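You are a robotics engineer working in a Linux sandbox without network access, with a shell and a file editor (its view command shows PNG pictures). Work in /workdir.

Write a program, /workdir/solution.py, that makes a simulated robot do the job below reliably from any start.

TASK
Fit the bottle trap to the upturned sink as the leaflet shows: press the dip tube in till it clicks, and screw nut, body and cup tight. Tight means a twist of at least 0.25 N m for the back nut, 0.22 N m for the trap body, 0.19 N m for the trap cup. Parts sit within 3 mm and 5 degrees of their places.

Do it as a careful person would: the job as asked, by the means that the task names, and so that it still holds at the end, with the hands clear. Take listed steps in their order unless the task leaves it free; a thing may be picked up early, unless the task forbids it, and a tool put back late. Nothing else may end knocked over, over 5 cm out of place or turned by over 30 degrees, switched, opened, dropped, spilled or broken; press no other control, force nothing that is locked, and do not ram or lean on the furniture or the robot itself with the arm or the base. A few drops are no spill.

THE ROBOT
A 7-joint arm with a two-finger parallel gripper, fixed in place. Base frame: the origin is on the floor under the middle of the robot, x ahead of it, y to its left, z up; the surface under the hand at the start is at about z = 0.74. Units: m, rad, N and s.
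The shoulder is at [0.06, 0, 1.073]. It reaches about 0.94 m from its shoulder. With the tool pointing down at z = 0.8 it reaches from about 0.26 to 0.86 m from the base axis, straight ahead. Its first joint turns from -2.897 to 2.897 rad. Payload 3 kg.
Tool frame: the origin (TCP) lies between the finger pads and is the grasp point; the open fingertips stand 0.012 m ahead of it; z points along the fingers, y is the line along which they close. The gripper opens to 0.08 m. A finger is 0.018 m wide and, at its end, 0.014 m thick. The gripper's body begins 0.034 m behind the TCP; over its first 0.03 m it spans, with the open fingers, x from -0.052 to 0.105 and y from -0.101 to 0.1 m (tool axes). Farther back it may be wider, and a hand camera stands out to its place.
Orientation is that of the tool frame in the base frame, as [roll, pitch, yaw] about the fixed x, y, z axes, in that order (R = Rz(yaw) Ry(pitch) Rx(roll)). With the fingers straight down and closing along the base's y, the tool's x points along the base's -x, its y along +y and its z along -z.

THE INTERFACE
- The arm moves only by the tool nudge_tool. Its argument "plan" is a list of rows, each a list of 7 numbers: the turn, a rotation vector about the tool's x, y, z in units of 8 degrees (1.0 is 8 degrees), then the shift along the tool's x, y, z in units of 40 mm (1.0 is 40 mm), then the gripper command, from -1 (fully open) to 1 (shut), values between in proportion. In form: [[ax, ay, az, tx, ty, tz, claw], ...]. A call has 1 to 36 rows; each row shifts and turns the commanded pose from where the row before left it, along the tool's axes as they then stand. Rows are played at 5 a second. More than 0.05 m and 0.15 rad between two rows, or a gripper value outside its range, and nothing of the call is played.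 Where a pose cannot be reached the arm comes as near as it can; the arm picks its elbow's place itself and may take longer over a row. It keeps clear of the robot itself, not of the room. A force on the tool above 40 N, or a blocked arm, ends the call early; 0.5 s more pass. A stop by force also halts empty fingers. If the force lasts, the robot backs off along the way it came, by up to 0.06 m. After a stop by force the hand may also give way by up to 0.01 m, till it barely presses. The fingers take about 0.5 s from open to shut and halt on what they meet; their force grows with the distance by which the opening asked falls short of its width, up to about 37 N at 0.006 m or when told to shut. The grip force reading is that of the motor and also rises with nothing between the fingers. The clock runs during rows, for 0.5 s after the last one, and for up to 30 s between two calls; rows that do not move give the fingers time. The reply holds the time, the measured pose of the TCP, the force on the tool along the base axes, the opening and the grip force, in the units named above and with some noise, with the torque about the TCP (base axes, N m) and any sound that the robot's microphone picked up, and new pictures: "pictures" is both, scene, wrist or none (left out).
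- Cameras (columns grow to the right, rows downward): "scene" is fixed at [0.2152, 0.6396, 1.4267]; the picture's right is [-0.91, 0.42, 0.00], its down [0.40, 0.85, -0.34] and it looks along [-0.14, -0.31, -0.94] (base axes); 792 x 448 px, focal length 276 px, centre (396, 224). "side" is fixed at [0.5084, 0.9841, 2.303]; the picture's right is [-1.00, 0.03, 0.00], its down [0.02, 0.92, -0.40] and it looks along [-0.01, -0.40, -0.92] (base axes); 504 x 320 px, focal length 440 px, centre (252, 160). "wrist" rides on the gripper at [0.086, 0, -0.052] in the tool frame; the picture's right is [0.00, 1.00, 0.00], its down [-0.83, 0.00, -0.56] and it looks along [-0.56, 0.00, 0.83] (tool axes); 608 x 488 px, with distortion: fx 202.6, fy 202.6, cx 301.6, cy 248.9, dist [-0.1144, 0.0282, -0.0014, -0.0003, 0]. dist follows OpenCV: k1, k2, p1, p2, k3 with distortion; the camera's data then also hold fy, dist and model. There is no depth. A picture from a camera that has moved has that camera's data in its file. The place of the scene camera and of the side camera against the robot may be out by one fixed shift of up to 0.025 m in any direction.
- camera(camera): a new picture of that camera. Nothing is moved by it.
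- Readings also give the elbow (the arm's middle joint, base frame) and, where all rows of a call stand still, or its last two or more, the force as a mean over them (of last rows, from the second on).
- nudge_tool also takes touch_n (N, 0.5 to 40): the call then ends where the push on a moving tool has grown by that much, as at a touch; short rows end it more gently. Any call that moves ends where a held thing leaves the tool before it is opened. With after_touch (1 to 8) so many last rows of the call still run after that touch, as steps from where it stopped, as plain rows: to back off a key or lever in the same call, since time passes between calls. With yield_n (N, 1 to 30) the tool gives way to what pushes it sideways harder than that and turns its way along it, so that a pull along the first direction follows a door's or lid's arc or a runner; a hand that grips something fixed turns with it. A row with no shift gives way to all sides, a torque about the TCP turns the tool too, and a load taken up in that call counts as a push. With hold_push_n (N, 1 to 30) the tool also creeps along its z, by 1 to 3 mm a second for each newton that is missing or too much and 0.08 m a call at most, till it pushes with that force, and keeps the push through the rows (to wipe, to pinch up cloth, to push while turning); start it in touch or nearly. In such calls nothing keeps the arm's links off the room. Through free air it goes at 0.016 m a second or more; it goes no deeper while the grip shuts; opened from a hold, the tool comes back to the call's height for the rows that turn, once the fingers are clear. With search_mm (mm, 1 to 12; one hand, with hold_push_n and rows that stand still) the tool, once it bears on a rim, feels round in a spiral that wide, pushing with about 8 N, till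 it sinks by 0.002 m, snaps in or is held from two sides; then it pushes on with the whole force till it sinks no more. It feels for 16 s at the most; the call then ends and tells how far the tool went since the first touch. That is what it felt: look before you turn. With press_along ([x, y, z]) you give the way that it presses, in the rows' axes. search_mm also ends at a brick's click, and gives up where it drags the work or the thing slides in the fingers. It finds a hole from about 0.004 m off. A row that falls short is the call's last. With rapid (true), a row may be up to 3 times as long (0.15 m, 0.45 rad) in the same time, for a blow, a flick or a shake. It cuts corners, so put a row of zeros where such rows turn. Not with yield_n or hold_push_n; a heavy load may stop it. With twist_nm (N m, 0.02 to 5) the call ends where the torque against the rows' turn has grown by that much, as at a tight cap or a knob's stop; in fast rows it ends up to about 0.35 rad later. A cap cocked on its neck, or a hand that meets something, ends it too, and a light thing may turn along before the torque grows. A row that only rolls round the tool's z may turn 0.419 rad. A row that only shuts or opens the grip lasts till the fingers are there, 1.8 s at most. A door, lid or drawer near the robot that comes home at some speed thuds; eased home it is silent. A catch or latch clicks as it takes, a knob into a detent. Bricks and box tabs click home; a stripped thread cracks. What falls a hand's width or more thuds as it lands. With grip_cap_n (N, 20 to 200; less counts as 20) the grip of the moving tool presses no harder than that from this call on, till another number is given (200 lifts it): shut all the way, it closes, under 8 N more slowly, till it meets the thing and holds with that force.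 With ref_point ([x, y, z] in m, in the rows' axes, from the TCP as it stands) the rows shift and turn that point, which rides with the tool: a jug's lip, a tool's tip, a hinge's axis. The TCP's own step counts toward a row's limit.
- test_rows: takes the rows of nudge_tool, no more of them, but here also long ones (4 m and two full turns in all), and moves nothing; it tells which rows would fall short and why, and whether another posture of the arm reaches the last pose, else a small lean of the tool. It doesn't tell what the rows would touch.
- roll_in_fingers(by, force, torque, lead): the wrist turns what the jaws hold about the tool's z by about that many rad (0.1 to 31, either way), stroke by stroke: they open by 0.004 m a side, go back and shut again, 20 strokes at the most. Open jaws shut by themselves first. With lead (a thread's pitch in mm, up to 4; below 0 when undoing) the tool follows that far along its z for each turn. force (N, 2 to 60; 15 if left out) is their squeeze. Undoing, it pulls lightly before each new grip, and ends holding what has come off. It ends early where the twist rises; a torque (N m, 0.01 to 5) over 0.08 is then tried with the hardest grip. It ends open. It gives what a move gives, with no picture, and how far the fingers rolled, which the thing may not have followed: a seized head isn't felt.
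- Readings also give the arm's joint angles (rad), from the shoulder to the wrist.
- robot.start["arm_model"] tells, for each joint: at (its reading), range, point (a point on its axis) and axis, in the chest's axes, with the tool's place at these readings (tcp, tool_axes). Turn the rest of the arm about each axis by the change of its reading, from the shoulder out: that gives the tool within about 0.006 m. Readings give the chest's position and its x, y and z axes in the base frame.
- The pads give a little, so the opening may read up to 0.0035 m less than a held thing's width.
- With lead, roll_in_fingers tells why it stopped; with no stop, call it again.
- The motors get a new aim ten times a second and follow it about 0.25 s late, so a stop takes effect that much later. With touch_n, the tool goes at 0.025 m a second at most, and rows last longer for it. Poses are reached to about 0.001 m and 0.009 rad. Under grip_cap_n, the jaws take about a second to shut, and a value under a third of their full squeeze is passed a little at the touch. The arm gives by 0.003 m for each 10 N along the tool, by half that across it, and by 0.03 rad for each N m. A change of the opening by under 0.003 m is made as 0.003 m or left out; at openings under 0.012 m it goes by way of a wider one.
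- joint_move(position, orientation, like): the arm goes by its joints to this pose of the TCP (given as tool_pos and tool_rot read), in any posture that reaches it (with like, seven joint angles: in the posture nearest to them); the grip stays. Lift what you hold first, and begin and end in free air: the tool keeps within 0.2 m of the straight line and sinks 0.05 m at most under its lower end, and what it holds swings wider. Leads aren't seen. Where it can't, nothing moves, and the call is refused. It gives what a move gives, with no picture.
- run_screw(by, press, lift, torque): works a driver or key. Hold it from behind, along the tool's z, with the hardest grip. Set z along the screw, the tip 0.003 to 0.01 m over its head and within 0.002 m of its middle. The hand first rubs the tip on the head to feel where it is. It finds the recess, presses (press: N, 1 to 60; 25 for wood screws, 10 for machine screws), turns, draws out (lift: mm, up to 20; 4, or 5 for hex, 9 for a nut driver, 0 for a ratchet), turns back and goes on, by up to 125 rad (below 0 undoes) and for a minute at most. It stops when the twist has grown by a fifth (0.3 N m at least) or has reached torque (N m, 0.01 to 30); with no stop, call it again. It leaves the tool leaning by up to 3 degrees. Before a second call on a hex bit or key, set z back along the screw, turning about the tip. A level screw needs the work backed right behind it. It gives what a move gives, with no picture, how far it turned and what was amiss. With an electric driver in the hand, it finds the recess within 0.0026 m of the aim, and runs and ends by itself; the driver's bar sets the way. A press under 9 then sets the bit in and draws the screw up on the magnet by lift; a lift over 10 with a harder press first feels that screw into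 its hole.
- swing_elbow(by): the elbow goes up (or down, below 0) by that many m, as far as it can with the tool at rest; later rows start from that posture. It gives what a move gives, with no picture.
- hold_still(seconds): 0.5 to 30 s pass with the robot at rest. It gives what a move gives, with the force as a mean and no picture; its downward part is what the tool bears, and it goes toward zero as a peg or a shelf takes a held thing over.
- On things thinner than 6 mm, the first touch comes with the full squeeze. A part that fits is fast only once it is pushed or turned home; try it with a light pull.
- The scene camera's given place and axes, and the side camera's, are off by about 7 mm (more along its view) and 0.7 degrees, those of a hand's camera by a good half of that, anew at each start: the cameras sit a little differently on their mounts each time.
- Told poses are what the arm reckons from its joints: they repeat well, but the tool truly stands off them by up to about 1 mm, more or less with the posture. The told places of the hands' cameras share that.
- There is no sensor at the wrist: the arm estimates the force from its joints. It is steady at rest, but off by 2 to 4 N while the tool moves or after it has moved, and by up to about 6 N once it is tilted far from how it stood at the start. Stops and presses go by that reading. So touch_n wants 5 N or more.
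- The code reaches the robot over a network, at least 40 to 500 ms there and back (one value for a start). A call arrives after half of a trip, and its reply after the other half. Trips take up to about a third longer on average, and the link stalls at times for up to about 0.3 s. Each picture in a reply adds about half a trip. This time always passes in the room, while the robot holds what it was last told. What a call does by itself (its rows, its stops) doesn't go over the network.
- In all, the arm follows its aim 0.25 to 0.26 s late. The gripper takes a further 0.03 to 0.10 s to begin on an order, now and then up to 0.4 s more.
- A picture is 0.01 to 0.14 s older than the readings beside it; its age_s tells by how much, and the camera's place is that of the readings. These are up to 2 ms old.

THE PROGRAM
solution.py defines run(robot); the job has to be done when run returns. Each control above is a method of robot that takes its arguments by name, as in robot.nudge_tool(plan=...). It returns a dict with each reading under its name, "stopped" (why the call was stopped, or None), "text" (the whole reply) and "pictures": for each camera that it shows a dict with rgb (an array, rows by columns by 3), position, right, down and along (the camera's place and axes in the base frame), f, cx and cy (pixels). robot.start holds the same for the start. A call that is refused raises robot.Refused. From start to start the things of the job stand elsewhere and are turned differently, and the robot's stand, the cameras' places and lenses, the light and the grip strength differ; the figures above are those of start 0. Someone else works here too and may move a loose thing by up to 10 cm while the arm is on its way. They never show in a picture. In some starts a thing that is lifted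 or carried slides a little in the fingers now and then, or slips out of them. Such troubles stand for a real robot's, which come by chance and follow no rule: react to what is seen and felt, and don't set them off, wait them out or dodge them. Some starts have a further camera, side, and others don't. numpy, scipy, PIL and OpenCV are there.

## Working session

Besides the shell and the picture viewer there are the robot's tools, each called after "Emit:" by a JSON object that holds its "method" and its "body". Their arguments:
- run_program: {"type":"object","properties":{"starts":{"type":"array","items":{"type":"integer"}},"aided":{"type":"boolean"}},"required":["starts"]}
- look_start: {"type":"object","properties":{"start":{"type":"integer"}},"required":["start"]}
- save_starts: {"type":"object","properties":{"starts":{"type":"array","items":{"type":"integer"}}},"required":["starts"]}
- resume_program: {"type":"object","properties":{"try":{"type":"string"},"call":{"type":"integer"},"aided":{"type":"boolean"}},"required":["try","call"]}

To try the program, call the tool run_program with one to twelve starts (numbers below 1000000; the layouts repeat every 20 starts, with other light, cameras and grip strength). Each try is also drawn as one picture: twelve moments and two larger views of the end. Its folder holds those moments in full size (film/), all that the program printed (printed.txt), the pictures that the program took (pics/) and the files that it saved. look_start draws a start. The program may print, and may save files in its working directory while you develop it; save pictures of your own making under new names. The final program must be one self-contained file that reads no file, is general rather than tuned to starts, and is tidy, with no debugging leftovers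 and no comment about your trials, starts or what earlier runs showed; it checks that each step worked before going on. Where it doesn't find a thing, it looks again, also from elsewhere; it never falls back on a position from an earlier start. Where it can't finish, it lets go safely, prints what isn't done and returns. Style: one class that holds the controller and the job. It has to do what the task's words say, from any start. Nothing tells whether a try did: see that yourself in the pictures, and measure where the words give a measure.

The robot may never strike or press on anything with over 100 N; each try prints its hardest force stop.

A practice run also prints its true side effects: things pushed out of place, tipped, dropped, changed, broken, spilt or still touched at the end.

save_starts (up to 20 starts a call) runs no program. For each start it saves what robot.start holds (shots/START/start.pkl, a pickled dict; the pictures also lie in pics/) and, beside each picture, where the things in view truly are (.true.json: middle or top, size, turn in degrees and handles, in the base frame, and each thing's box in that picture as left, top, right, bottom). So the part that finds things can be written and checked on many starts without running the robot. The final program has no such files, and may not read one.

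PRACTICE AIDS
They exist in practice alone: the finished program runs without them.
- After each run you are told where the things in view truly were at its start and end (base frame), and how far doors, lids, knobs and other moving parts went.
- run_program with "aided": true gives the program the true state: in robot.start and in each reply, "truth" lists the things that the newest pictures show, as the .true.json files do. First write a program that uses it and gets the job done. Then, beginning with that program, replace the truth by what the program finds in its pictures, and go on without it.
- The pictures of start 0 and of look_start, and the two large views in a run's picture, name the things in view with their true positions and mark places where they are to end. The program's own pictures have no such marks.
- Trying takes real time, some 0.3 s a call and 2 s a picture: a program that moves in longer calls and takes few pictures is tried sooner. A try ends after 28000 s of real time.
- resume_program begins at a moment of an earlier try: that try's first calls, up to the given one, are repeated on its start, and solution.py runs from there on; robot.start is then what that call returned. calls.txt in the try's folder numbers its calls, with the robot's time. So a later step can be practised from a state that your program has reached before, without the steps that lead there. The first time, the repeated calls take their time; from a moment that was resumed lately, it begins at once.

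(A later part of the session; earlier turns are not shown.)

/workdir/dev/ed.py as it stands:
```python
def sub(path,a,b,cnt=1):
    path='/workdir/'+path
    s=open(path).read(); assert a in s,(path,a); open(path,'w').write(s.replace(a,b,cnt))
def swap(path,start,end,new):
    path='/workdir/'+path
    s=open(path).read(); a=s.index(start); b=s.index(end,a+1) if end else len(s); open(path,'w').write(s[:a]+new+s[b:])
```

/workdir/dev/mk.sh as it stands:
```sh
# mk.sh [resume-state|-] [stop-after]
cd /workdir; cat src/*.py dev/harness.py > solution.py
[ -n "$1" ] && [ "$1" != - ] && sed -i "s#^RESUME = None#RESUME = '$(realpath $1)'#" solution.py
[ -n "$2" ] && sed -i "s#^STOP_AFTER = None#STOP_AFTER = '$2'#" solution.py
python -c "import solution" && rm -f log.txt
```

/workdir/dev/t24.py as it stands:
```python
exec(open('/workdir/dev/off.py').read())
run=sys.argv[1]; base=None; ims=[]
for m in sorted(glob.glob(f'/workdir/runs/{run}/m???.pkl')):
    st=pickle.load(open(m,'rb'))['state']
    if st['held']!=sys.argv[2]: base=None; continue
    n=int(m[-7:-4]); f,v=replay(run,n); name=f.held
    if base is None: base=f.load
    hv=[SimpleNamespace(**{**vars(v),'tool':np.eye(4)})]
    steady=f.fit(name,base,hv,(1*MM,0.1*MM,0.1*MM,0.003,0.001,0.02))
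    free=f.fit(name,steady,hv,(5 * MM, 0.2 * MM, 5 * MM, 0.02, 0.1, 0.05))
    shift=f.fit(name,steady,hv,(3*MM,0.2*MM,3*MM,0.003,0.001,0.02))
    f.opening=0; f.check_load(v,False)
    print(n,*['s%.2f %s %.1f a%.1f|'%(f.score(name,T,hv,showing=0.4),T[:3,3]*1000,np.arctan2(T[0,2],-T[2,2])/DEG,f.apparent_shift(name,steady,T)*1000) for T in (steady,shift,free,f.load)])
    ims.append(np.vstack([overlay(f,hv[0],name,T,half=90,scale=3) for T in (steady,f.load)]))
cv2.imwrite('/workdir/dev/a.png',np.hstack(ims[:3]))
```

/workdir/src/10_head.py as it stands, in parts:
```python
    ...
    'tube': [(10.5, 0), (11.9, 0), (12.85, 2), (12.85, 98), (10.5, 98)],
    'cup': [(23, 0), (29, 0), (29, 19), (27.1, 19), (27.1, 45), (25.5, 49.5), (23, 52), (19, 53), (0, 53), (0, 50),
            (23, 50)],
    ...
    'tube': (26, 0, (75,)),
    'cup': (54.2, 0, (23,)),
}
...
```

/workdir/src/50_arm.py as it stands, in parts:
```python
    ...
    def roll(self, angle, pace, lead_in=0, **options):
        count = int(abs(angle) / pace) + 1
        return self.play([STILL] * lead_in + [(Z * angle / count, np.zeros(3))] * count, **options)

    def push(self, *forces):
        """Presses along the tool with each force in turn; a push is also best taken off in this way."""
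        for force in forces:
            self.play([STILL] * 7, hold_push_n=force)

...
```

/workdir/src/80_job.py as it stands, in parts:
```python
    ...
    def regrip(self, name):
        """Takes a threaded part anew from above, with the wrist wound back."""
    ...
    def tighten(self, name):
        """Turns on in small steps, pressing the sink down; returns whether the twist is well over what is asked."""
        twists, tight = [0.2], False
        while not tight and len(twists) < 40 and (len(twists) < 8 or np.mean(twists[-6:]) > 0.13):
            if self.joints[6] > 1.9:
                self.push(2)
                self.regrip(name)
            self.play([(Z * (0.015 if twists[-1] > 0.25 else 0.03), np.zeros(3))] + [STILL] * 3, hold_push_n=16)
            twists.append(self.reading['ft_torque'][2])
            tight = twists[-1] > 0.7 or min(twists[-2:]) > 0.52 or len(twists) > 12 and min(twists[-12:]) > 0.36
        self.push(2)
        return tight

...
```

View /workdir/dev/a.png

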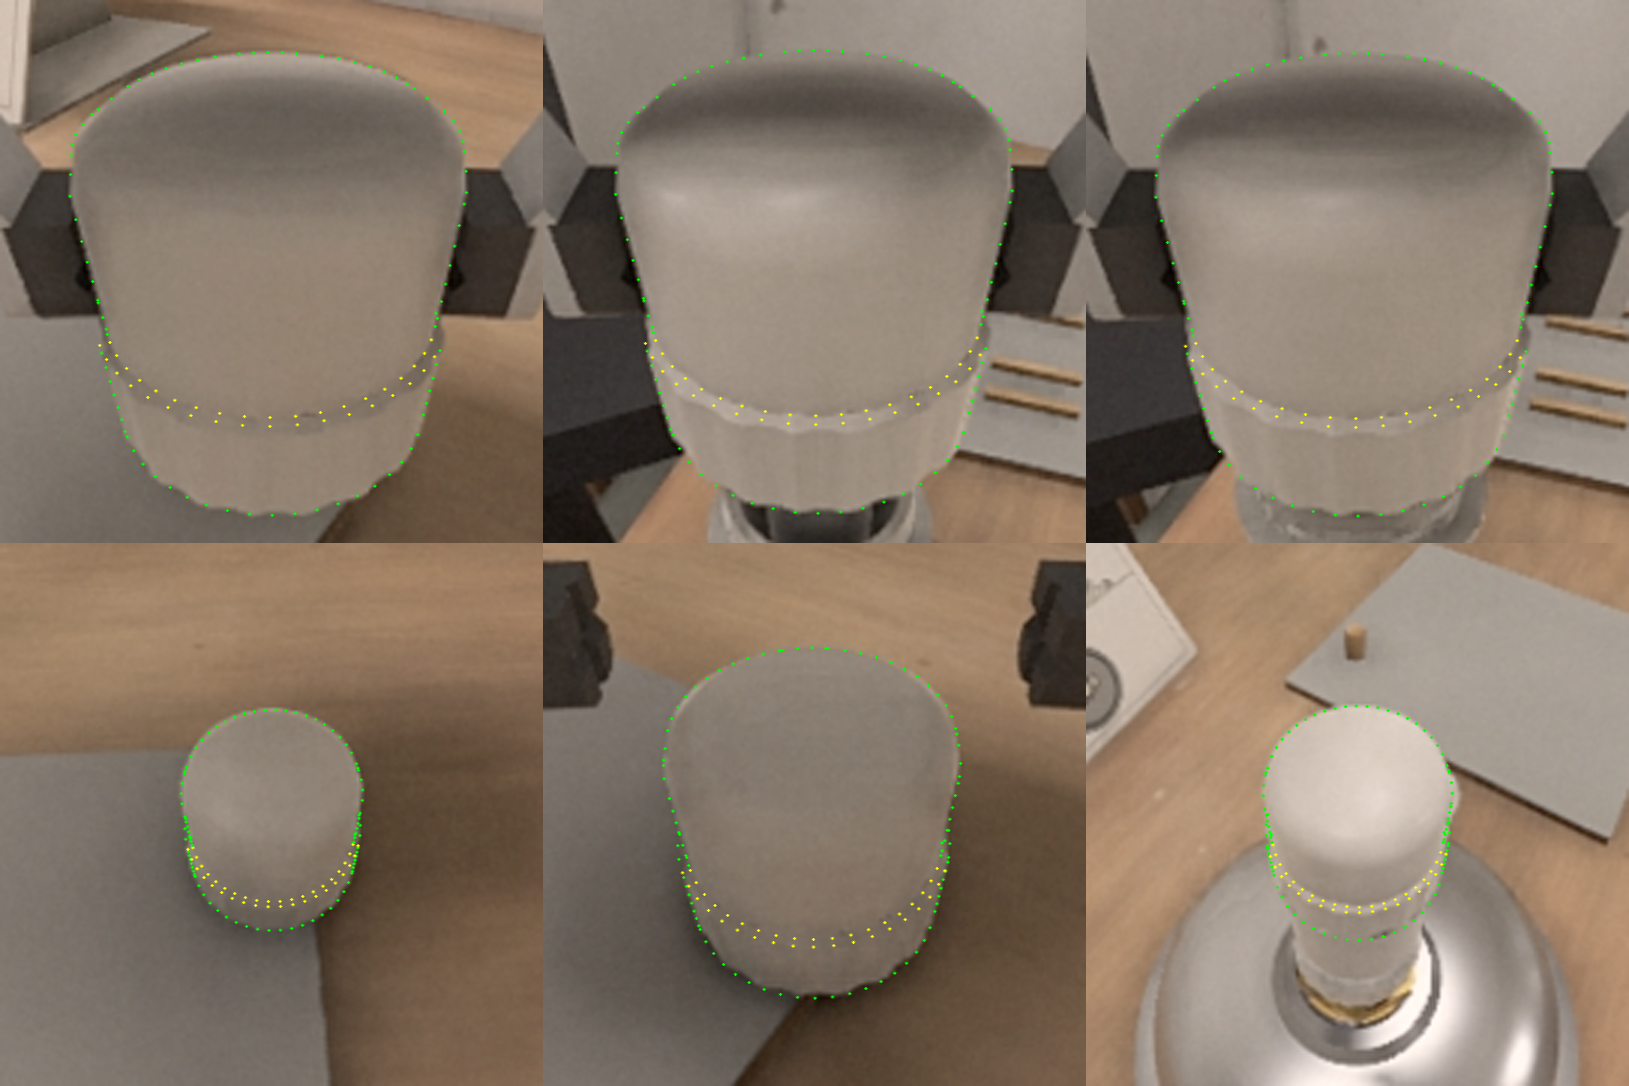

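```bash
cd /workdir; cat > dev/p1.py <<'EOF'
exec(open('/workdir/dev/ed.py').read())
swap('src/10_head.py',"    'cup': [(23, 0), (29, 0)","}\nHEXAGON","""    'cup': [(23, 0), (29, 0), (29, 21), (27.2, 21), (27.2, 43.5), (25.7, 48.5), (21, 51.5), (16, 53), (0, 53), (0, 50),
            (17, 50), (23, 45)],
""")
sub('src/10_head.py',"'cup': (54.2, 0, (23,))","'cup': (54.6, 0, (25,))")
sub('src/80_job.py',"""                self.regrip(name)
            stopped = self.roll(""","""                self.regrip(name)
            if not heights:
                self.push(4, 8)
            stopped = self.roll(""")
EOF
python dev/p1.py; python dev/t24.py 039_start13 cup; sh dev/mk.sh
```

```text
76 s0.73 [-0.07 -0.05 34.88] 0.0 a0.0| s0.74 [ 0.03 -0.13 34.8 ] -0.0 a0.1| s0.73 [ 0.32 -0.13 34.72] -0.6 a0.4| s0.73 [-0.07 -0.05 34.88] 0.0 a0.0|
77 s0.67 [ 0.18 -0.05 34.91] -0.0 a0.0| s0.68 [ 0.13 -0.13 34.94] -0.0 a0.1| s0.67 [ 0.13 -0.06 34.92] -0.0 a0.2| s0.68 [ 0.14 -0.09 34.91] -0.0 a0.1|
78 s0.67 [ 0.15 -0.04 34.91] -0.0 a0.0| s0.68 [ 0.09 -0.13 34.95] -0.0 a0.1| s0.67 [ 0.05 -0.1  34.95] 0.1 a0.1| s0.67 [-0.11 -0.13 34.99] 0.3 a0.2|
```

Emit:
{"method": "run_program", "body": {"starts": [2,4], "aided": true}}

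```text
start 2: the program ran to its end; ended at 921 s after 469 calls; force stops 0; side effects: none; picture: runs/040_start2/film.png
truly, at the start (base frame, m): upturned steel sink middle [0.371, 0.442, 0.807], turned -45.0 degrees; rubber seal middle [0.149, 0.628, 0.762], turned -51.0 degrees; plastic washer middle [0.08, 0.713, 0.762], turned -51.0 degrees; stepped gasket middle [0.205, 0.706, 0.757], turned 142.0 degrees; back nut middle [0.245, 0.611, 0.759], turned 132.0 degrees; trap body middle [0.517, 0.331, 0.772], turned -142.0 degrees; dip tube middle [0.542, 0.235, 0.764], turned -159.0 degrees; trap cup middle [0.728, 0.204, 0.778], turned -89.0 degrees; parts board middle [0.598, 0.216, 0.761], turned -45.0 degrees
truly, at the end (base frame, m): upturned steel sink middle [0.372, 0.443, 0.807], turned -44.0 degrees; rubber seal middle [0.372, 0.443, 0.83], turned -130.0 degrees; plastic washer middle [0.371, 0.443, 0.835], turned -30.0 degrees; back nut middle [0.372, 0.443, 0.844], turned -79.0 degrees; trap body middle [0.378, 0.43, 0.909], turned -66.0 degrees; dip tube middle [0.587, 0.439, 0.752], turned -73.0 degrees; trap cup middle [0.728, 0.204, 0.778], turned -89.0 degrees; parts board middle [0.598, 0.216, 0.761], turned -45.0 degrees; leaflet middle [0.544, 0.693, 0.873], turned -59.0 degrees
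seal: fitted
washer: fitted
nut: fitted
gasket: fitted
body: fitted
tube: the held thing left the tool; the commanded pose is now the measured one
tube: stopped in row 4: the held thing left the tool; the commanded pose is now the measured one
tube: stopped in row 2: the arm was blocked (forearm on something outside); the commanded pose is now the measured one
tube: stopped in row 2: the arm was blocked; the commanded pose is now the measured one
tube: stopped in row 2: the arm was blocked; the commanded pose is now the measured one
tube: stopped in row 2: the arm was blocked; the commanded pose is now the measured one
tube: stopped in row 2: the arm was blocked; the commanded pose is now the measured one
tube: stopped in row 2: the arm was blocked; the commanded pose is now the measured one
tube: stopped in row 2: the arm was blocked; the commanded pose is now the measured one
Stopped: the tube could not be fitted. Not done: tube, cup.
calls 469 pics 101 clock 921.4 real 1022

start 4: the program ran to its end; ended at 1025 s after 455 calls; force stops 0; side effects: none; picture: runs/040_start4/film.png
truly, at the start (base frame, m): upturned steel sink middle [0.347, 0.353, 0.807], turned 55.0 degrees; rubber seal middle [0.149, 0.583, 0.762], turned -55.0 degrees; plastic washer middle [0.086, 0.674, 0.762], turned -55.0 degrees; stepped gasket middle [0.122, 0.733, 0.757], turned 123.0 degrees; back nut middle [0.236, 0.702, 0.756], turned -76.0 degrees; trap body middle [0.501, 0.156, 0.777], turned -10.0 degrees; dip tube middle [0.613, 0.233, 0.765], turned -11.0 degrees; trap cup middle [0.692, 0.185, 0.778], turned -53.0 degrees; parts board middle [0.105, 0.62, 0.75], turned -55.0 degrees
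truly, at the end (base frame, m): upturned steel sink middle [0.348, 0.355, 0.807], turned 57.0 degrees; rubber seal middle [0.348, 0.354, 0.83], turned -136.0 degrees; back nut middle [0.348, 0.355, 0.844], turned -86.0 degrees; trap body middle [0.35, 0.341, 0.909], turned -81.0 degrees; dip tube middle [0.348, 0.355, 0.936], turned -35.0 degrees; trap cup middle [0.348, 0.355, 0.969], turned -173.0 degrees
seal: fitted
washer: fitted
nut: fitted
gasket: the held thing left the tool; the commanded pose is now the measured one
gasket: fitted
body: fitted
tube: stopped in row 1: the arm was blocked; the commanded pose is now the measured one
tube: stopped in row 10: the arm was blocked (forearm on something outside); the commanded pose is now the measured one
tube: fitted
cup: fitted
calls 455 pics 96 clock 1024.7 real 1182
```

```bash
cd /workdir; awk '/> install tube/{p=1} p' runs/040_start2/log.txt | cut -c1-260 | head -150
```

```text
[334 665s]  > install tube
[334 665s]    > fetch tube
[334 665s]      > locate tube
[334 665s]        > confirm_loose tube [540.9 235.2 766.6]
[335 670s]          . joint 0  p [533.4 237.3 892.8] e [ 0.3 -0.8  0.2] F [ 1.   2.6 -0.2] tz 0.01 op 63.5 j7 0.85  
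[336 670s]          . nudge 1 {'pictures': 'wrist'} p [533.1 237.8 892.6] e [-0.  -0.3 -0. ] F [ 1.   2.5 -0.2] tz 0.02 op 63.5 j7 0.85  
[337 673s]          . joint 0  p [537.1 227.9 892.8] e [ 0.4 -0.1  0.2] F [2.3 3.4 1.7] tz 0.05 op 63.5 j7 -0.78  
[338 674s]          . nudge 1 {'pictures': 'wrist'} p [537.1 227.8 892.7] e [ 0.4 -0.2  0.1] F [2.3 3.3 1.7] tz 0.05 op 63.5 j7 -0.78  
[338 674s]          < match tube = [0.492,[524.6 280.5 763.6]]  (0s)
[338 674s]        < confirm_loose = True tube at [542.4 234.9 764.8] tilt 90.0 err [ 0.4 -0.1  0.8] true tilt 90 (6s)
[338 674s]      < locate = None  (6s)
[338 674s]      < plan_grasp tube = plan(cost 0.8 slant 63 h 91 op 42 skew 0)  (0s)
[338 674s]      < plan_grasp tube = plan(cost 0.8 slant 63 h 91 op 42 skew 0)  (0s)
[338 674s]      > pick tube plan(cost 0.8 slant 63 h 91 op 42 skew 0)
[339 676s]        . nudge 1  p [537.1 227.9 892.7] e [ 0.4 -0.1  0.1] F [2.3 3.4 1.8] tz 0.06 op 42.3 j7 -0.78  
[340 678s]        . joint 0  p [521.4 289.4 833. ] e [0.4 0.  0.8] F [1.4 1.6 0.4] tz 0.08 op 42.3 j7 -0.80  
[341 679s]        . nudge 2  p [521.3 289.2 801.9] e [ 0.3 -0.2 -0.3] F [2.1 1.7 0.5] tz -0.01 op 42.3 j7 -0.76  
[342 680s]        . nudge 1 {'pictures': 'wrist'} p [521.2 289.3 802.1] e [ 0.2 -0.1 -0.1] F [2.2 1.7 0.4] tz 0.00 op 42.3 j7 -0.76  
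[343 682s]        . nudge 11 {'touch_n': 8} p [526.1 275.5 773.9] e [-0.4  0.1  0.2] F [1.8 2.3 0.3] tz 0.15 op 42.3 j7 -0.74  
[344 684s]        . nudge 5 {'touch_n': 8} p [526.5 274.1 770.1] e [-0.7  0.4 -0.1] F [1.2 2.  0.1] tz 0.12 op 42.3 j7 -0.74  
[345 685s]        . nudge 1  p [526.5 274.2 770.2] e [-0.7  0.5  0. ] F [1.  2.  0.1] tz 0.10 op 23.2 j7 -0.74  
[346 687s]        . nudge 6  p [526.7 273.6 809.9] e [-0.5 -0.1 -0.3] F [ 1.1  1.7 -0.7] tz -0.09 op 23.2 j7 -0.79  
[347 688s]        . nudge 1 {'pictures': 'wrist'} p [526.7 273.8 809.7] e [-0.5  0.1 -0.5] F [ 1.   1.8 -0.7] tz -0.08 op 23.2 j7 -0.79  
[347 688s]        < check_load view = None tube at [542.1 234.5 803.9] tilt 90.1 err [ 0.1 -0.5 -0.1] true tilt 90 load [78.6 -0.2 46.7] axis [-89.1   0.5 -45.4] (0s)
[347 688s]      < pick = None  (10s)
[347 688s]      > measure_chamfer
[348 692s]        . joint 0  p [626.6 387.5 890.2] e [ 0.1  0.1 -0.1] F [0.7 0.5 0.3] tz 0.21 op 23.2 j7 -3.02  
[349 693s]        . nudge 1 {'pictures': 'wrist'} p [626.5 387.6 890.3] e [-0.   0.2  0. ] F [0.6 0.5 0.1] tz 0.22 op 23.2 j7 -3.01  
[349 693s]        < check_load view = None tube at [657.9 406.7 868.7] tilt 67.5 err [ 0.9 -0.3  0.7] true tilt 113 load [78.6 -0.5 46.7] axis [-89.1   1.1 -45.4] (0s)
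[349 693s]        < chamfer view = -0.010  (0s)
[349 693s]      < measure_chamfer = -0.010  (8s)
[349 693s]      > put_down
[349 693s]        < plan_rest = [616.7 282.5 770.7]  (0s)
[350 699s]        . joint 0  p [616.9 282.4 831.4] e [ 0.2 -0.1  0.7] F [2.9 2.  1.3] tz -0.01 op 23.2 j7 0.68  
[351 700s]        . nudge 2  p [616.8 282.4 800.9] e [ 0.1 -0.1  0.2] F [2.7 2.4 0.3] tz 0.12 op 23.2 j7 0.66  
[352 701s]        . nudge 1 {'pictures': 'wrist'} p [616.5 282.5 800.3] e [-0.2 -0.  -0.4] F [3.5 2.6 0.5] tz 0.12 op 23.2 j7 0.66  
[352 701s]        < check_load view = None tube at [580.4 303.4 794. ] tilt 90.2 err [0.4 0.4 0. ] true tilt 90 load [-9.3  0.6  2.2] axis [89.1 -1.3 45.4] (0s)
[353 702s]        . nudge 1  p [616.5 283.3 795.9] e [ 0.2  0.6 -0.1] F [2.6 1.9 0.2] tz 0.19 op 23.2 j7 0.66  
[354 704s]        . nudge 7 {'touch_n': 7} p [616.  282.9 776.6] e [-0.3  0.2  0.6] F [2.3 0.9 1.1] tz 0.21 op 23.2 j7 0.65  
[355 707s]        . nudge 10 {'touch_n': 6} p [616.5 282.8 770.1] e [0.2 0.1 0. ] F [3.6 0.6 0.8] tz 0.24 op 23.2 j7 0.65 stopped in row 10: the force on the tool changed by as much as was asked; the commanded pose now lies on the row's line, as far along as t
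[356 708s]        . nudge 1  p [616.2 282.8 771.1] e [-0.1  0.1  0. ] F [3.  0.7 0. ] tz 0.11 op 23.2 j7 0.65  
[357 709s]        . nudge 1  p [616.2 282.8 771.1] e [-0.1  0.1  0. ] F [3.  0.8 0.2] tz 0.11 op 37.3 j7 0.65  
[358 710s]        . nudge 5  p [630. 274. 803.] e [-0.4 -0.4 -0.2] F [-0.3  0.1  2.4] tz 0.02 op 37.3 j7 0.66  
[358 710s]      < put_down = None  (20s)
[358 710s]      > locate tube
[358 710s]        > confirm_loose tube [580.3 304.  764.8]
[359 711s]          . nudge 1  p [630.2 273.7 832.4] e [ 0.2 -0.3 -0.6] F [2.7 0.1 2.1] tz 0.07 op 37.3 j7 0.67  
[360 713s]          . joint 0  p [572.2 306.2 890.4] e [-0.1 -0.1 -0.4] F [2.1 0.4 1.7] tz 0.02 op 37.3 j7 0.83  
[361 714s]          . nudge 1 {'pictures': 'wrist'} p [572.4 306.1 890.4] e [ 0.1 -0.2 -0.4] F [2.5 0.1 1.6] tz -0.03 op 37.3 j7 0.83  
[362 717s]          . joint 0  p [576.5 296.1 891. ] e [-0.2 -0.4  0.2] F [0.7 0.4 0.9] tz 0.02 op 37.3 j7 -0.76  
[363 718s]          . nudge 1 {'pictures': 'wrist'} p [576.6 296.1 891.1] e [-0.1 -0.4  0.3] F [0.7 0.3 1. ] tz 0.02 op 37.3 j7 -0.76  
[363 718s]          < match tube = [0.652,[537.2 328.3 764.1]]  (0s)
[363 718s]        < confirm_loose = True tube at [579.7 303.8 764.9] tilt 90.0 err [-0.3 -0.2  0.9] true tilt 90 (5s)
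[363 718s]      < locate = None  (5s)
[363 718s]      < plan_grasp tube = plan(cost 0.8 slant 63 h 91 op 42 skew 0)  (0s)
[363 718s]      > pick tube plan(cost 0.8 slant 63 h 91 op 42 skew 0)
[364 719s]        . nudge 1  p [576.5 296.1 891.1] e [-0.2 -0.4  0.3] F [0.7 0.3 1. ] tz 0.02 op 42.1 j7 -0.76  
[365 721s]        . joint 0  p [529.4 333.2 862.3] e [0.4 0.1 0. ] F [1.  0.6 0.1] tz 0.11 op 42.1 j7 -1.23  
[366 722s]        . nudge 3  p [529.3 333.1 802.1] e [ 0.3  0.  -0.2] F [0.5 1.3 1.7] tz 0.19 op 42.1 j7 -1.11  
[367 723s]        . nudge 1 {'pictures': 'wrist'} p [529.  333.3 802.4] e [0.  0.2 0.1] F [0.6 1.5 1.4] tz 0.19 op 42.1 j7 -1.11  
[368 726s]        . nudge 11 {'touch_n': 8} p [541.5 325.4 773.7] e [-0.8 -0.6 -0.1] F [ 1.3  1.7 -0.9] tz -0.04 op 42.1 j7 -1.08  
[369 728s]        . nudge 5 {'touch_n': 8} p [543.  324.5 770.5] e [-0.9 -0.6  0.3] F [ 1.4  1.1 -0.9] tz -0.11 op 42.1 j7 -1.08  
[370 729s]        . nudge 1  p [542.9 324.5 770.5] e [-1.  -0.6  0.3] F [ 1.6  1.  -0.9] tz -0.12 op 23.2 j7 -1.08  
[371 731s]        . nudge 6  p [542.6 324.4 810.3] e [-1.3 -0.7  0.1] F [ 1.3  0.1 -2.8] tz 0.00 op 23.2 j7 -1.15  
[372 731s]        . nudge 1 {'pictures': 'wrist'} p [542.7 324.4 810.1] e [-1.2 -0.7 -0.1] F [ 1.3  0.  -2.8] tz -0.01 op 23.2 j7 -1.15  
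[372 731s]        < check_load view = None tube at [579.1 303.5 804.2] tilt 89.9 err [-0.9 -0.5  1.2] true tilt 90 load [78.4 -0.2 46.5] axis [-89.1   0.4 -45.4] (0s)
[372 731s]      < pick = None  (10s)
[372 731s]      > measure_chamfer
[373 734s]        . joint 0  p [571.6 338.7 827.7] e [0. 0. 0.] F [ 0.6  0.  -0.6] tz 0.17 op 0.0 j7 -1.60 stopped: the held thing left the tool; the commanded pose is now the measured one 
[373 734s]      < measure_chamfer = RAISED RuntimeError('the held thing left the tool; the commanded pose is now the measured one')  (2s)
[373 734s]    < fetch = RAISED RuntimeError('the held thing left the tool; the commanded pose is now the measured one')  (63s)
[373 734s]    > let_go
[374 735s]      . nudge 1  p [570.4 339.6 827.7] e [-1.2  0.9  0. ] F [ 1.   1.  -0.4] tz 0.16 op 14.0 j7 -1.59  
[375 736s]      . nudge 6  p [570.2 339.8 867.7] e [-1.4  1.1 -0. ] F [ 1.3  0.4 -0.6] tz 0.15 op 14.0 j7 -1.66  
[375 736s]    < let_go = None  (1s)
[375 736s]    > fetch tube
[375 736s]      > locate tube
[375 736s]        > confirm_loose tube [579.1 303.5 804.2]
[376 738s]          . joint 0  p [575.5 296.1 929.7] e [ 0.   0.1 -0.5] F [ 1.8  1.5 -1.2] tz -0.05 op 14.0 j7 -0.74  
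[377 739s]          . nudge 1 {'pictures': 'wrist'} p [575.6 296.2 929.7] e [ 0.1  0.2 -0.5] F [ 1.8  1.7 -0.9] tz -0.05 op 14.0 j7 -0.74  
[378 742s]          . joint 0  p [570.7 305.5 930.1] e [-0.4 -0.3 -0.1] F [1.2 1.1 0.4] tz 0.16 op 14.0 j7 0.82  
[379 743s]          . nudge 1 {'pictures': 'wrist'} p [570.7 305.3 930. ] e [-0.4 -0.5 -0.2] F [1.3 1.3 0.3] tz 0.16 op 14.0 j7 0.82  
[379 743s]          < match tube = [0.593,[546.2 353.3 764.1]]  (0s)
[380 746s]          . joint 0  p [583.3 325.8 889.7] e [ 0.4  0.3 -0.3] F [1.2 1.4 2.2] tz 0.22 op 14.0 j7 -0.17  
[381 747s]          . nudge 1 {'pictures': 'wrist'} p [583.2 325.6 889.7] e [ 0.3  0.1 -0.3] F [1.3 1.3 2.3] tz 0.21 op 14.0 j7 -0.17  
[381 747s]        < confirm_loose = True tube at [589.4 330.4 764.9] tilt 90.0 err [ 0.4 -0.6  0.9] true tilt 90 (7s)
[381 747s]      < locate = None  (7s)
[381 747s]      < plan_grasp tube = plan(cost 0.7 slant 63 h 91 op 42 skew 0)  (0s)
[381 747s]      < plan_grasp tube = None  (0s)
[381 747s]      > pick tube plan(cost 0.7 slant 63 h 91 op 42 skew 0)
[382 748s]        . nudge 1  p [583.2 325.6 889.7] e [ 0.3  0.1 -0.3] F [1.3 1.3 2.2] tz 0.24 op 42.1 j7 -0.17  
[383 751s]        . joint 0  p [537.3 358.3 861.7] e [-0.4  0.5 -0.6] F [ 3.  -0.5  0.8] tz 0.13 op 42.1 j7 -1.28  
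[384 752s]        . nudge 3  p [537.7 358.  802. ] e [ 0.   0.2 -0.3] F [ 2.4  3.  -0.6] tz -0.13 op 42.1 j7 -1.18  
[385 753s]        . nudge 1 {'pictures': 'wrist'} p [537.7 357.9 802.5] e [0.  0.1 0.2] F [ 2.2  3.  -0.6] tz -0.12 op 42.1 j7 -1.18  
[386 756s]        . nudge 11 {'touch_n': 8} p [550.2 350.7 774.4] e [-0.6 -0.6  0.6] F [0.5 0.9 0.6] tz 0.10 op 42.1 j7 -1.16  
[387 757s]        . nudge 5 {'touch_n': 8} p [552.4 350.4 770.2] e [-0. -0. -0.] F [ 1.5  1.9 -0.1] tz 0.11 op 42.1 j7 -1.16  
[388 758s]        . nudge 1  p [552.4 350.4 770.3] e [-0.  -0.   0.1] F [1.5 1.8 0. ] tz 0.13 op 23.2 j7 -1.16  
[389 760s]        . nudge 6  p [552.  349.9 810.6] e [-0.4 -0.5  0.4] F [1.6 1.8 0.6] tz -0.08 op 23.2 j7 -1.22  
[390 761s]        . nudge 1 {'pictures': 'wrist'} p [552.  350.1 810.4] e [-0.4 -0.3  0.2] F [1.6 1.8 0.8] tz -0.09 op 23.2 j7 -1.22  
[390 761s]        < check_load view = None tube at [588.6 330.7 804.7] tilt 89.8 err [-0.4  0.7  0.7] true tilt 90 load [78.   0.4 46. ] axis [-89.1  -0.8 -45.4] (0s)
[390 761s]      < pick = None  (12s)
[390 761s]      > measure_chamfer
[391 762s]        . nudge 2  p [551.8 349.6 840.2] e [-0.2 -0.5 -0.2] F [1.5 3.1 0.4] tz 0.14 op 23.2 j7 -1.27  
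[392 765s]        . joint 0  p [626.8 387.8 889.1] e [-0.3  0.5 -0. ] F [1.6 1.5 0.5] tz 0.04 op 23.2 j7 -3.02  
[393 766s]        . nudge 1 {'pictures': 'wrist'} p [626.9 387.4 888.9] e [-0.2  0.1 -0.2] F [0.7 1.4 0.9] tz 0.04 op 23.2 j7 -3.03  
[393 766s]        < check_load view = None tube at [657.4 406.8 868.2] tilt 68.0 err [-0.6 -0.2  1.2] true tilt 68 load [77.9  0.8 46. ] axis [-89.1  -1.5 -45.4] (0s)
[393 766s]        < chamfer view = 1.025  (0s)
[393 766s]      < measure_chamfer = 1.025  (9s)
[393 766s]    < fetch = None  (29s)
[393 766s]    > set_on tube
[393 766s]      > hover tube
[394 768s]        . nudge 7  p [627.4 387.4 996.7] e [0. 0. 0.] F [1.9 1.7 0.3] tz 0.07 op 0.0 j7 -3.05 heard: thud | stopped in row 4: the held thing left the tool; the commanded pose is now the measured one thud
[394 768s]      < hover = RAISED RuntimeError('stopped in row 4: the held thing left the tool; the commanded pose is now the measured one')  (3s)
[394 768s]    < set_on = RAISED RuntimeError('stopped in row 4: the held thing left the tool; the commanded pose is now the measured one')  (3s)
[394 768s]    > let_go
[395 769s]      . nudge 1  p [627.5 387.4 997. ] e [0.1 0.  0.3] F [2.2 2.2 0.3] tz 0.08 op 14.0 j7 -3.05  
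[396 771s]      . nudge 5  p [ 627.1  386.9 1037.2] e [-0.3 -0.5  0.5] F [2.6 1.4 0.1] tz -0.02 op 14.0 j7 -3.05  
[396 771s]    < let_go = None  (2s)
[396 771s]    > fetch tube
[396 771s]      > locate tube
[396 771s]        > confirm_loose tube [657.4 406.8 868.2]
[397 775s]          . joint 0  p [653.9 398.8 994.2] e [-0.5 -0.3 -0. ] F [2.2 1.8 0.3] tz 0.13 op 14.0 j7 -0.72  
[398 776s]          . nudge 1 {'pictures': 'wrist'} p [654.  398.9 994.2] e [-0.4 -0.2 -0. ] F [2.1 1.9 0.5] tz 0.14 op 14.0 j7 -0.72  
[399 779s]          . joint 0  p [649.2 408.6 994.8] e [-0.1  0.1  0.6] F [2.7 1.6 0.8] tz -0.06 op 14.0 j7 0.77  
[400 780s]          . nudge 1 {'pictures': 'wrist'} p [649.1 408.5 994.2] e [-0.2  0.  -0. ] F [3.2 1.6 0.7] tz -0.04 op 14.0 j7 0.77  
[400 780s]          < match tube = [0.134,[620.  434.7 753.5]]  (0s)
[400 780s]        < confirm_loose = False tube at [657.4 406.8 868.2] tilt 68.0 err [ 70.4 -32.2 116.2] true tilt 90 (6s)
[401 781s]        . joint 0  p [621.1 411.8 969.5] e [ 0.1 -0.3  0.2] F [1.2 1.6 1. ] tz -0.02 op 14.0 j7 0.76  
[402 782s]        . nudge 1 {'pictures': 'wrist'} p [620.8 412.2 969.1] e [-0.2  0.1 -0.2] F [1.9 1.2 1.4] tz 0.06 op 14.0 j7 0.76  
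[403 785s]        . joint 0  p [646.2 371.9 969.2] e [ 0.2  0.2 -0.1] F [ 1.9  3.3 -0.5] tz 0.05 op 14.0 j7 -0.68  
[404 785s]        . nudge 1 {'pictures': 'wrist'} p [646.2 372.  969. ] e [ 0.2  0.3 -0.3] F [ 1.8  3.4 -0.5] tz 0.07 op 14.0 j7 -0.68  
[404 785s]        < match tube = [0.306,[695.6 303.5 751.6]]  (0s)
[404 785s]        < match tube = [0.250,[629.7 368.5 755. ]]  (0s)
[404 785s]        < match tube = [0.821,[540.3 424.6 750.9]]  (0s)
[404 785s]        > confirm_loose tube [587.2 438.7 751.4]
[405 788s]          . joint 0  p [584.4 431.  877.1] e [-0.4  0.2 -0.3] F [1.2 1.  2.4] tz -0.03 op 14.0 j7 -0.72  
[406 789s]          . nudge 1 {'pictures': 'wrist'} p [584.4 431.  877.1] e [-0.4  0.2 -0.3] F [1.3 1.  2.3] tz -0.04 op 14.0 j7 -0.72  
[407 792s]          . joint 0  p [578.6 439.7 877.3] e [-0.4 -0.  -0.1] F [1.6 1.5 1.4] tz 0.08 op 14.0 j7 0.80  
[408 792s]          . nudge 1 {'pictures': 'wrist'} p [578.7 439.6 877.3] e [-0.3 -0.1 -0.1] F [1.6 1.5 1.5] tz 0.11 op 14.0 j7 0.80  
[408 792s]          < match tube = [0.828,[540.3 424.5 752.4]]  (0s)
[408 792s]        < confirm_loose = True tube at [587.1 438.7 752.9] tilt 90.0 err [ 0.1 -0.3  0.9] true tilt 90 (5s)
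[408 792s]      < locate = None  (17s)
[408 792s]      < plan_grasp tube = None  (0s)
[408 792s]      < plan_grasp tube = plan(cost 2.7 slant 73 h 90 op 42 skew 0)  (0s)
[408 792s]      > pick tube plan(cost 2.7 slant 73 h 90 op 42 skew 0)
[409 794s]        . nudge 1  p [578.7 439.6 877.3] e [-0.3 -0.1 -0.1] F [1.6 1.6 1.4] tz 0.10 op 42.1 j7 0.80  
[410 800s]        . joint 0  p [540.  418.1 825.1] e [ 0.1 -0.1  0.1] F [2.3 1.4 0.3] tz 0.03 op 42.1 j7 -2.45  
[411 801s]        . nudge 2  p [546.3 420.4 813.7] e [0. 0. 0.] F [1.6 1.5 0.5] tz 0.08 op 42.1 j7 -2.43 the forearm leant on something, up to 38 N | hardest press of base, trunk or arm so far: 37 N | stopped in row 2: the arm was blocked (forearm on something
[411 801s]      < pick = RAISED RuntimeError('stopped in row 2: the arm was blocked (forearm on something outside); the commanded pose is now the measured one')  (6s)
[411 801s]    < fetch = RAISED RuntimeError('stopped in row 2: the arm was blocked (forearm on something outside); the commanded pose is now the measured one')  (23s)
```

View /workdir/runs/040_start2/film.png

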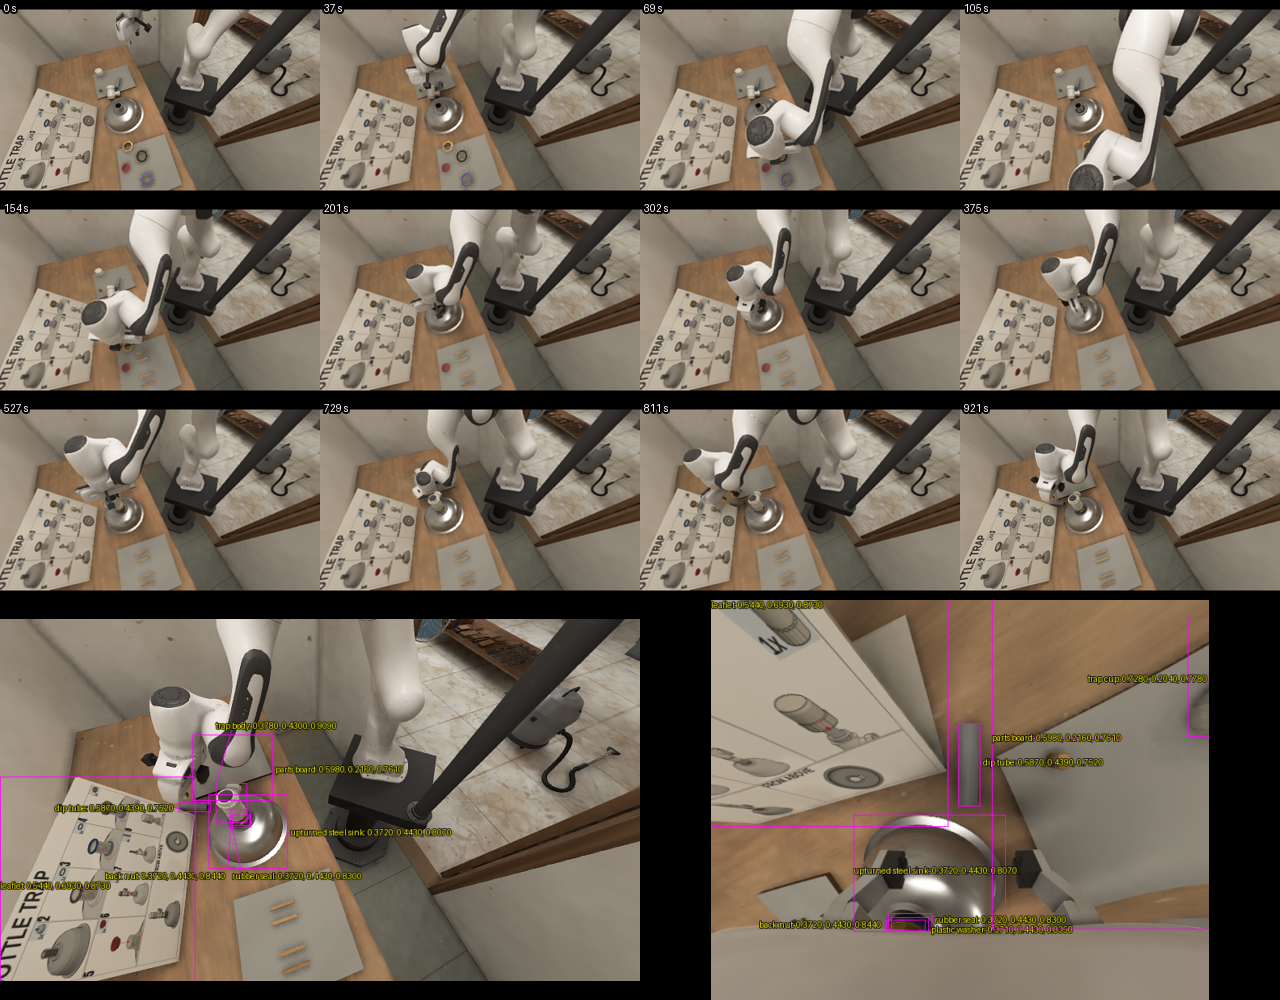

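```bash
cd /workdir; sed -n '/^\[411 /,$p' runs/040_start2/log.txt | grep -n 'blocked\|leant' | grep '\] *\. ' | cut -c1-420 | head -5; echo; awk '/> install gasket/{p=1} /> install body/{p=0} p' runs/040_start4/log.txt | cut -c1-230 | sed -n '8,40p'; echo; awk '/> install tube/{p=1} /> install cup/{p=0} p' runs/040_start4/log.txt | grep -v 'pictures' | cut -c1-330 | awk '!/\] *\. /||/blocked|leant/' | head -70
```

```text
1:[411 801s]        . nudge 2  p [546.3 420.4 813.7] e [0. 0. 0.] F [1.6 1.5 0.5] tz 0.08 op 42.1 j7 -2.43 the forearm leant on something, up to 38 N | hardest press of base, trunk or arm so far: 37 N | stopped in row 2: the arm was blocked (forearm on something outside); the commanded pose is now the measured one 
5:[412 802s]      . nudge 1  p [546.6 421.1 814.1] e [0.3 0.7 0.4] F [2.1 1.7 0.9] tz 0.11 op 55.9 j7 -2.43 the forearm leant on something, up to 13 N | hardest press of base, trunk or arm so far: 37 N 
6:[413 804s]      . nudge 6  p [545.  420.5 852.1] e [-1.3  0.1 -1.6] F [2.4 0.5 1.3] tz -0.02 op 55.9 j7 -2.45 the forearm leant on something, up to 7 N | hardest press of base, trunk or arm so far: 37 N 
23:[420 820s]        . nudge 2  p [542.2 417.4 808.6] e [0. 0. 0.] F [1.8 0.4 1.7] tz 0.15 op 42.1 j7 -2.42 the forearm leant on something, up to 15 N | hardest press of base, trunk or arm so far: 37 N | stopped in row 2: the arm was blocked; the commanded pose is now the measured one 
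27:[421 821s]      . nudge 1  p [542.3 417.5 808.8] e [0.1 0.1 0.2] F [1.8 0.4 1.7] tz 0.15 op 55.9 j7 -2.41 the forearm leant on something, up to 8 N | hardest press of base, trunk or arm so far: 37 N 

[154 355s]          . nudge 1 {'pictures': 'wrist'} p [123.5 722.9 894. ] e [-0.1  0.2 -0.4] F [0.4 0.6 0.3] tz 0.09 op 68.4 j7 -0.64  
[154 355s]          < match gasket = [0.960,[121.9 733.  751.6]]  (1s)
[154 355s]        < confirm_loose = True gasket at [121.9 732.8 757.5] tilt 0.0 err [-0.1 -0.2  0.5] true tilt 0 (9s)
[154 355s]      < locate = None  (9s)
[154 355s]      < plan_grasp gasket = plan(cost 1.1 slant 0 h 16 op 56 skew 0)  (2s)
[154 355s]      > pick gasket plan(cost 1.1 slant 0 h 16 op 56 skew 0)
[155 359s]        . nudge 1  p [123.5 722.9 894. ] e [-0.1  0.2 -0.4] F [0.4 0.7 0.4] tz 0.09 op 55.6 j7 -0.64  
[156 362s]        . joint 0  p [121.4 732.5 804.1] e [-0.5 -0.3  0.1] F [-0.1  0.8 -0.8] tz 0.14 op 55.6 j7 1.07  
[157 363s]        . nudge 1 {'pictures': 'wrist'} p [121.7 732.5 804.1] e [-0.2 -0.3  0.1] F [ 0.1  0.6 -0.8] tz 0.14 op 55.6 j7 1.06  
[158 366s]        . nudge 11 {'touch_n': 8} p [122.1 732.8 771.9] e [ 0.  -0.1 -0.1] F [ 1.6  0.8 -0.1] tz 0.04 op 55.6 j7 1.06  
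[159 368s]        . nudge 5 {'touch_n': 8} p [122.2 732.9 768. ] e [ 0.1  0.  -0. ] F [ 1.1  0.4 -0.5] tz 0.16 op 55.6 j7 1.06  
[160 369s]        . nudge 1  p [122.  732.8 768.8] e [-0.1 -0.1  0.8] F [ 1.1 -1.8  2.2] tz 0.10 op 18.4 j7 1.06  
[161 371s]        . nudge 6  p [121.7 732.8 808.3] e [-0.4 -0.1  0.3] F [ 0.2  0.2 -0.2] tz -0.18 op 18.4 j7 1.07  
[162 372s]        . nudge 1 {'pictures': 'wrist'} p [121.7 732.9 808.2] e [-0.4  0.   0.2] F [-0.1  0.1 -0.4] tz -0.18 op 18.4 j7 1.07  
[162 372s]        < check_load view = None gasket at [121.5 732.8 796.9] tilt 0.2 err [-0.5 -0.2 -0.1] true tilt 0 load [ 0.2 -0.  16.8] axis [   0.   -0. -100.] (0s)
[162 372s]      < pick = None  (15s)
[162 372s]    < fetch = None  (25s)
[162 372s]    > set_on gasket
[162 372s]      > hover gasket
[163 376s]        . joint 0  p [344.2 448.5 916.7] e [0. 0. 0.] F [4.7 0.3 0.6] tz -0.10 op 0.0 j7 0.08 stopped: the held thing left the tool; the commanded pose is now the measured one 
[163 376s]      < hover = RAISED RuntimeError('the held thing left the tool; the commanded pose is now the measured one')  (5s)
[163 376s]    < set_on = RAISED RuntimeError('the held thing left the tool; the commanded pose is now the measured one')  (5s)
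[163 376s]    > let_go
[164 377s]      . nudge 1  p [340.6 451.5 913.8] e [0. 0. 0.] F [ 0.5  0.1 -1.1] tz 0.06 op 14.0 j7 0.10  
[165 379s]      . nudge 6  p [340.9 451.7 954.9] e [0.3 0.2 1.1] F [ 0.6 -0.1 -1.4] tz -0.17 op 14.0 j7 0.10  
[165 379s]    < let_go = None  (2s)
[165 379s]    > fetch gasket
[165 379s]      > locate gasket
[165 379s]        > confirm_loose gasket [121.5 732.8 796.9]
[166 381s]          . joint 0  p [111.7 729.3 933.2] e [-0.   0.1 -0.7] F [ 1.3 -0.7 -0.3] tz 0.06 op 14.0 j7 0.86  
[167 382s]          . nudge 1 {'pictures': 'wrist'} p [112.1 728.8 933.6] e [ 0.4 -0.4 -0.3] F [ 1.4 -0.5 -0.2] tz 0.07 op 14.0 j7 0.86  
[168 385s]          . joint 0  p [123.7 722.3 933.9] e [ 0.3 -0.3  0. ] F [ 0.5  0.3 -0.6] tz 0.03 op 14.0 j7 -0.64  
[169 386s]          . nudge 1 {'pictures': 'wrist'} p [123.6 722.3 934. ] e [ 0.2 -0.3  0.1] F [ 0.3  0.5 -0.7] tz 0.03 op 14.0 j7 -0.64  

[311 701s]  > install tube
[311 701s]    > fetch tube
[311 701s]      > locate tube
[311 701s]        > confirm_loose tube [613.2 233.  764.9]
[315 711s]          < match tube = [0.727,[608.4 183.7 763.8]]  (0s)
[315 711s]        < confirm_loose = True tube at [617.9 231.8 764.4] tilt 90.0 err [-0.1 -0.2  0.4] true tilt 90 (6s)
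[315 711s]      < locate = None  (6s)
[315 711s]      < plan_grasp tube = None  (1s)
[315 711s]      < plan_grasp tube = plan(cost 1.5 slant 63 h 92 op 42 skew 0)  (0s)
[315 711s]      > pick tube plan(cost 1.5 slant 63 h 92 op 42 skew 0)
[324 728s]        < check_load view = None tube at [618.  231.8 803.5] tilt 89.9 err [0.  0.8 0.5] true tilt 90 load [78.7 -0.3 49.4] axis [-89.1   0.6 -45.4] (0s)
[324 728s]      < pick = None  (11s)
[324 728s]      > measure_chamfer
[328 739s]        < check_load view = None tube at [725.1 255.1 869.6] tilt 66.8 err [ 0.1  0.1 -0.4] true tilt 113 load [78.7 -0.2 49.4] axis [-89.1   0.4 -45.4] (0s)
[328 739s]        < chamfer view = -0.073  (0s)
[328 739s]      < measure_chamfer = -0.073  (13s)
[328 739s]      > put_down
[328 739s]        < plan_rest = [547.7 282.6 773.1]  (0s)
[331 746s]        < check_load view = None tube at [565.5 243.5 794.8] tilt 90.0 err [-0.5  0.5 -0.2] true tilt 90 load [-9.2  0.1  4.9] axis [89.1 -0.2 45.4] (0s)
[332 747s]        . nudge 1  p [547.8 282.3 799.9] e [0. 0. 0.] F [ 1.6  0.2 -0.5] tz 0.04 op 23.2 j7 -0.84 the forearm leant on something, up to 10 N | stopped in row 1: the arm was blocked; the commanded pose is now the measured one 
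[332 747s]      < put_down = RAISED RuntimeError('stopped in row 1: the arm was blocked; the commanded pose is now the measured one')  (10s)
[332 747s]    < fetch = RAISED RuntimeError('stopped in row 1: the arm was blocked; the commanded pose is now the measured one')  (40s)
[332 747s]    > let_go
[332 747s]      > put_down
[332 747s]        < plan_rest = [547.8 282.1 773.4]  (0s)
[336 752s]        < check_load view = None tube at [566.3 243.2 794.5] tilt 90.1 err [-0.7  0.2  0.5] true tilt 90 load [-9.2  0.1  4.9] axis [89.1 -0.3 45.4] (0s)
[338 755s]        . nudge 7 {'touch_n': 7} p [553.  280.3 783.3] e [0. 0. 0.] F [0.3 0.4 0.9] tz 0.08 op 23.2 j7 -0.81 the forearm leant on something, up to 33 N 
[339 758s]        . nudge 10 {'touch_n': 6} p [555.6 280.8 778.8] e [0. 0. 0.] F [ 0.4 -0.3 -0.5] tz 0.10 op 23.2 j7 -0.81 the forearm leant on something, up to 43 N | hardest press of base, trunk or arm so far: 41 N | stopped in row 10: the arm was blocked (forearm on something outside); the commanded pose is now the measured o
[339 758s]      < put_down = RAISED RuntimeError('stopped in row 10: the arm was blocked (forearm on something outside); the commanded pose is now the measured one')  (19s)
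[340 759s]      . nudge 1  p [555.5 280.8 778.8] e [-0.1  0.   0. ] F [ 0.4 -0.5 -0.5] tz 0.10 op 37.2 j7 -0.81 the forearm leant on something, up to 5 N | hardest press of base, trunk or arm so far: 41 N 
[341 761s]      . nudge 6  p [555.5 281.9 818.8] e [-0.1  1.1 -0. ] F [-0.8 -0.6  0. ] tz -0.02 op 37.2 j7 -0.85 the forearm leant on something, up to 6 N | hardest press of base, trunk or arm so far: 41 N 
[341 761s]    < let_go = None  (22s)
[341 761s]    > fetch tube
[341 761s]      > locate tube
[341 761s]        > confirm_loose tube [566.3 243.2 794.5]
[346 769s]          < match tube = [0.621,[555.9 287.3 763.8]]  (0s)
[348 773s]        < confirm_loose = True tube at [579.  244.1 764.9] tilt 90.0 err [0.  0.1 0.9] true tilt 90 (8s)
[348 773s]      < locate = None  (8s)
[348 773s]      < plan_grasp tube = plan(cost 1.6 slant 73 h 89 op 42 skew 0)  (0s)
[348 773s]      > pick tube plan(cost 1.6 slant 73 h 89 op 42 skew 0)
[357 788s]        < check_load view = None tube at [579.4 242.6 803.8] tilt 89.9 err [-0.6 -0.4  0.8] true tilt 90 load [81.2  0.8 32.2] axis [-95.6  -1.6 -29.2] (0s)
[357 788s]      < pick = None  (11s)
[357 788s]      > measure_chamfer
[361 799s]        < check_load view = None tube at [723.4 254.6 862. ] tilt 76.0 err [-0.6  0.6  1. ] true tilt 76 load [81.   0.7 32.2] axis [-95.6  -1.3 -29.2] (0s)
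[361 799s]        < chamfer view = 1.410  (0s)
[361 799s]      < measure_chamfer = 1.410  (13s)
[361 799s]    < fetch = None  (32s)
[361 799s]    > set_on tube
[361 799s]      > hover tube
[365 807s]        < check_load view = None tube at [ 347.1  354.  1032.3] tilt 0.7 err [-0.9  0.   0.3] true tilt 1 load [84.2  0.4 34.2] axis [-95.6  -0.4 -29.2] (0s)
[367 810s]        < check_load view = None tube at [ 348.2  354.1 1015.3] tilt 0.1 err [-0.8  0.1  0.3] true tilt 1 load [84.2  0.4 34.2] axis [-95.6  -0.4 -29.3] (0s)
[367 810s]      < hover = arr  (15s)
[370 828s]      < lower 149.000 = 151.657  (17s)
[373 832s]    < set_on = None  (39s)
[373 832s]    > press tube
[373 832s]      > stand_over 260.749 0.012 0.794
[379 843s]      < stand_over = None  (6s)
[385 857s]    < press = True  (33s)
[385 857s]    > inspect tube
[385 857s]      > seen_on_stack tube
[389 865s]      < seen_on_stack = True tube at [347.6 354.1 935.6] tilt 0.8 err [-0.4  0.1 -0.4] true tilt 0 sink at [347.9 354.3 807. ] tilt 0.0 err [-0.1  0.3 -0. ] true tilt 0 (6s)
[389 865s]    < inspect = True  (6s)
[389 865s]  < install = None  (172s)
```

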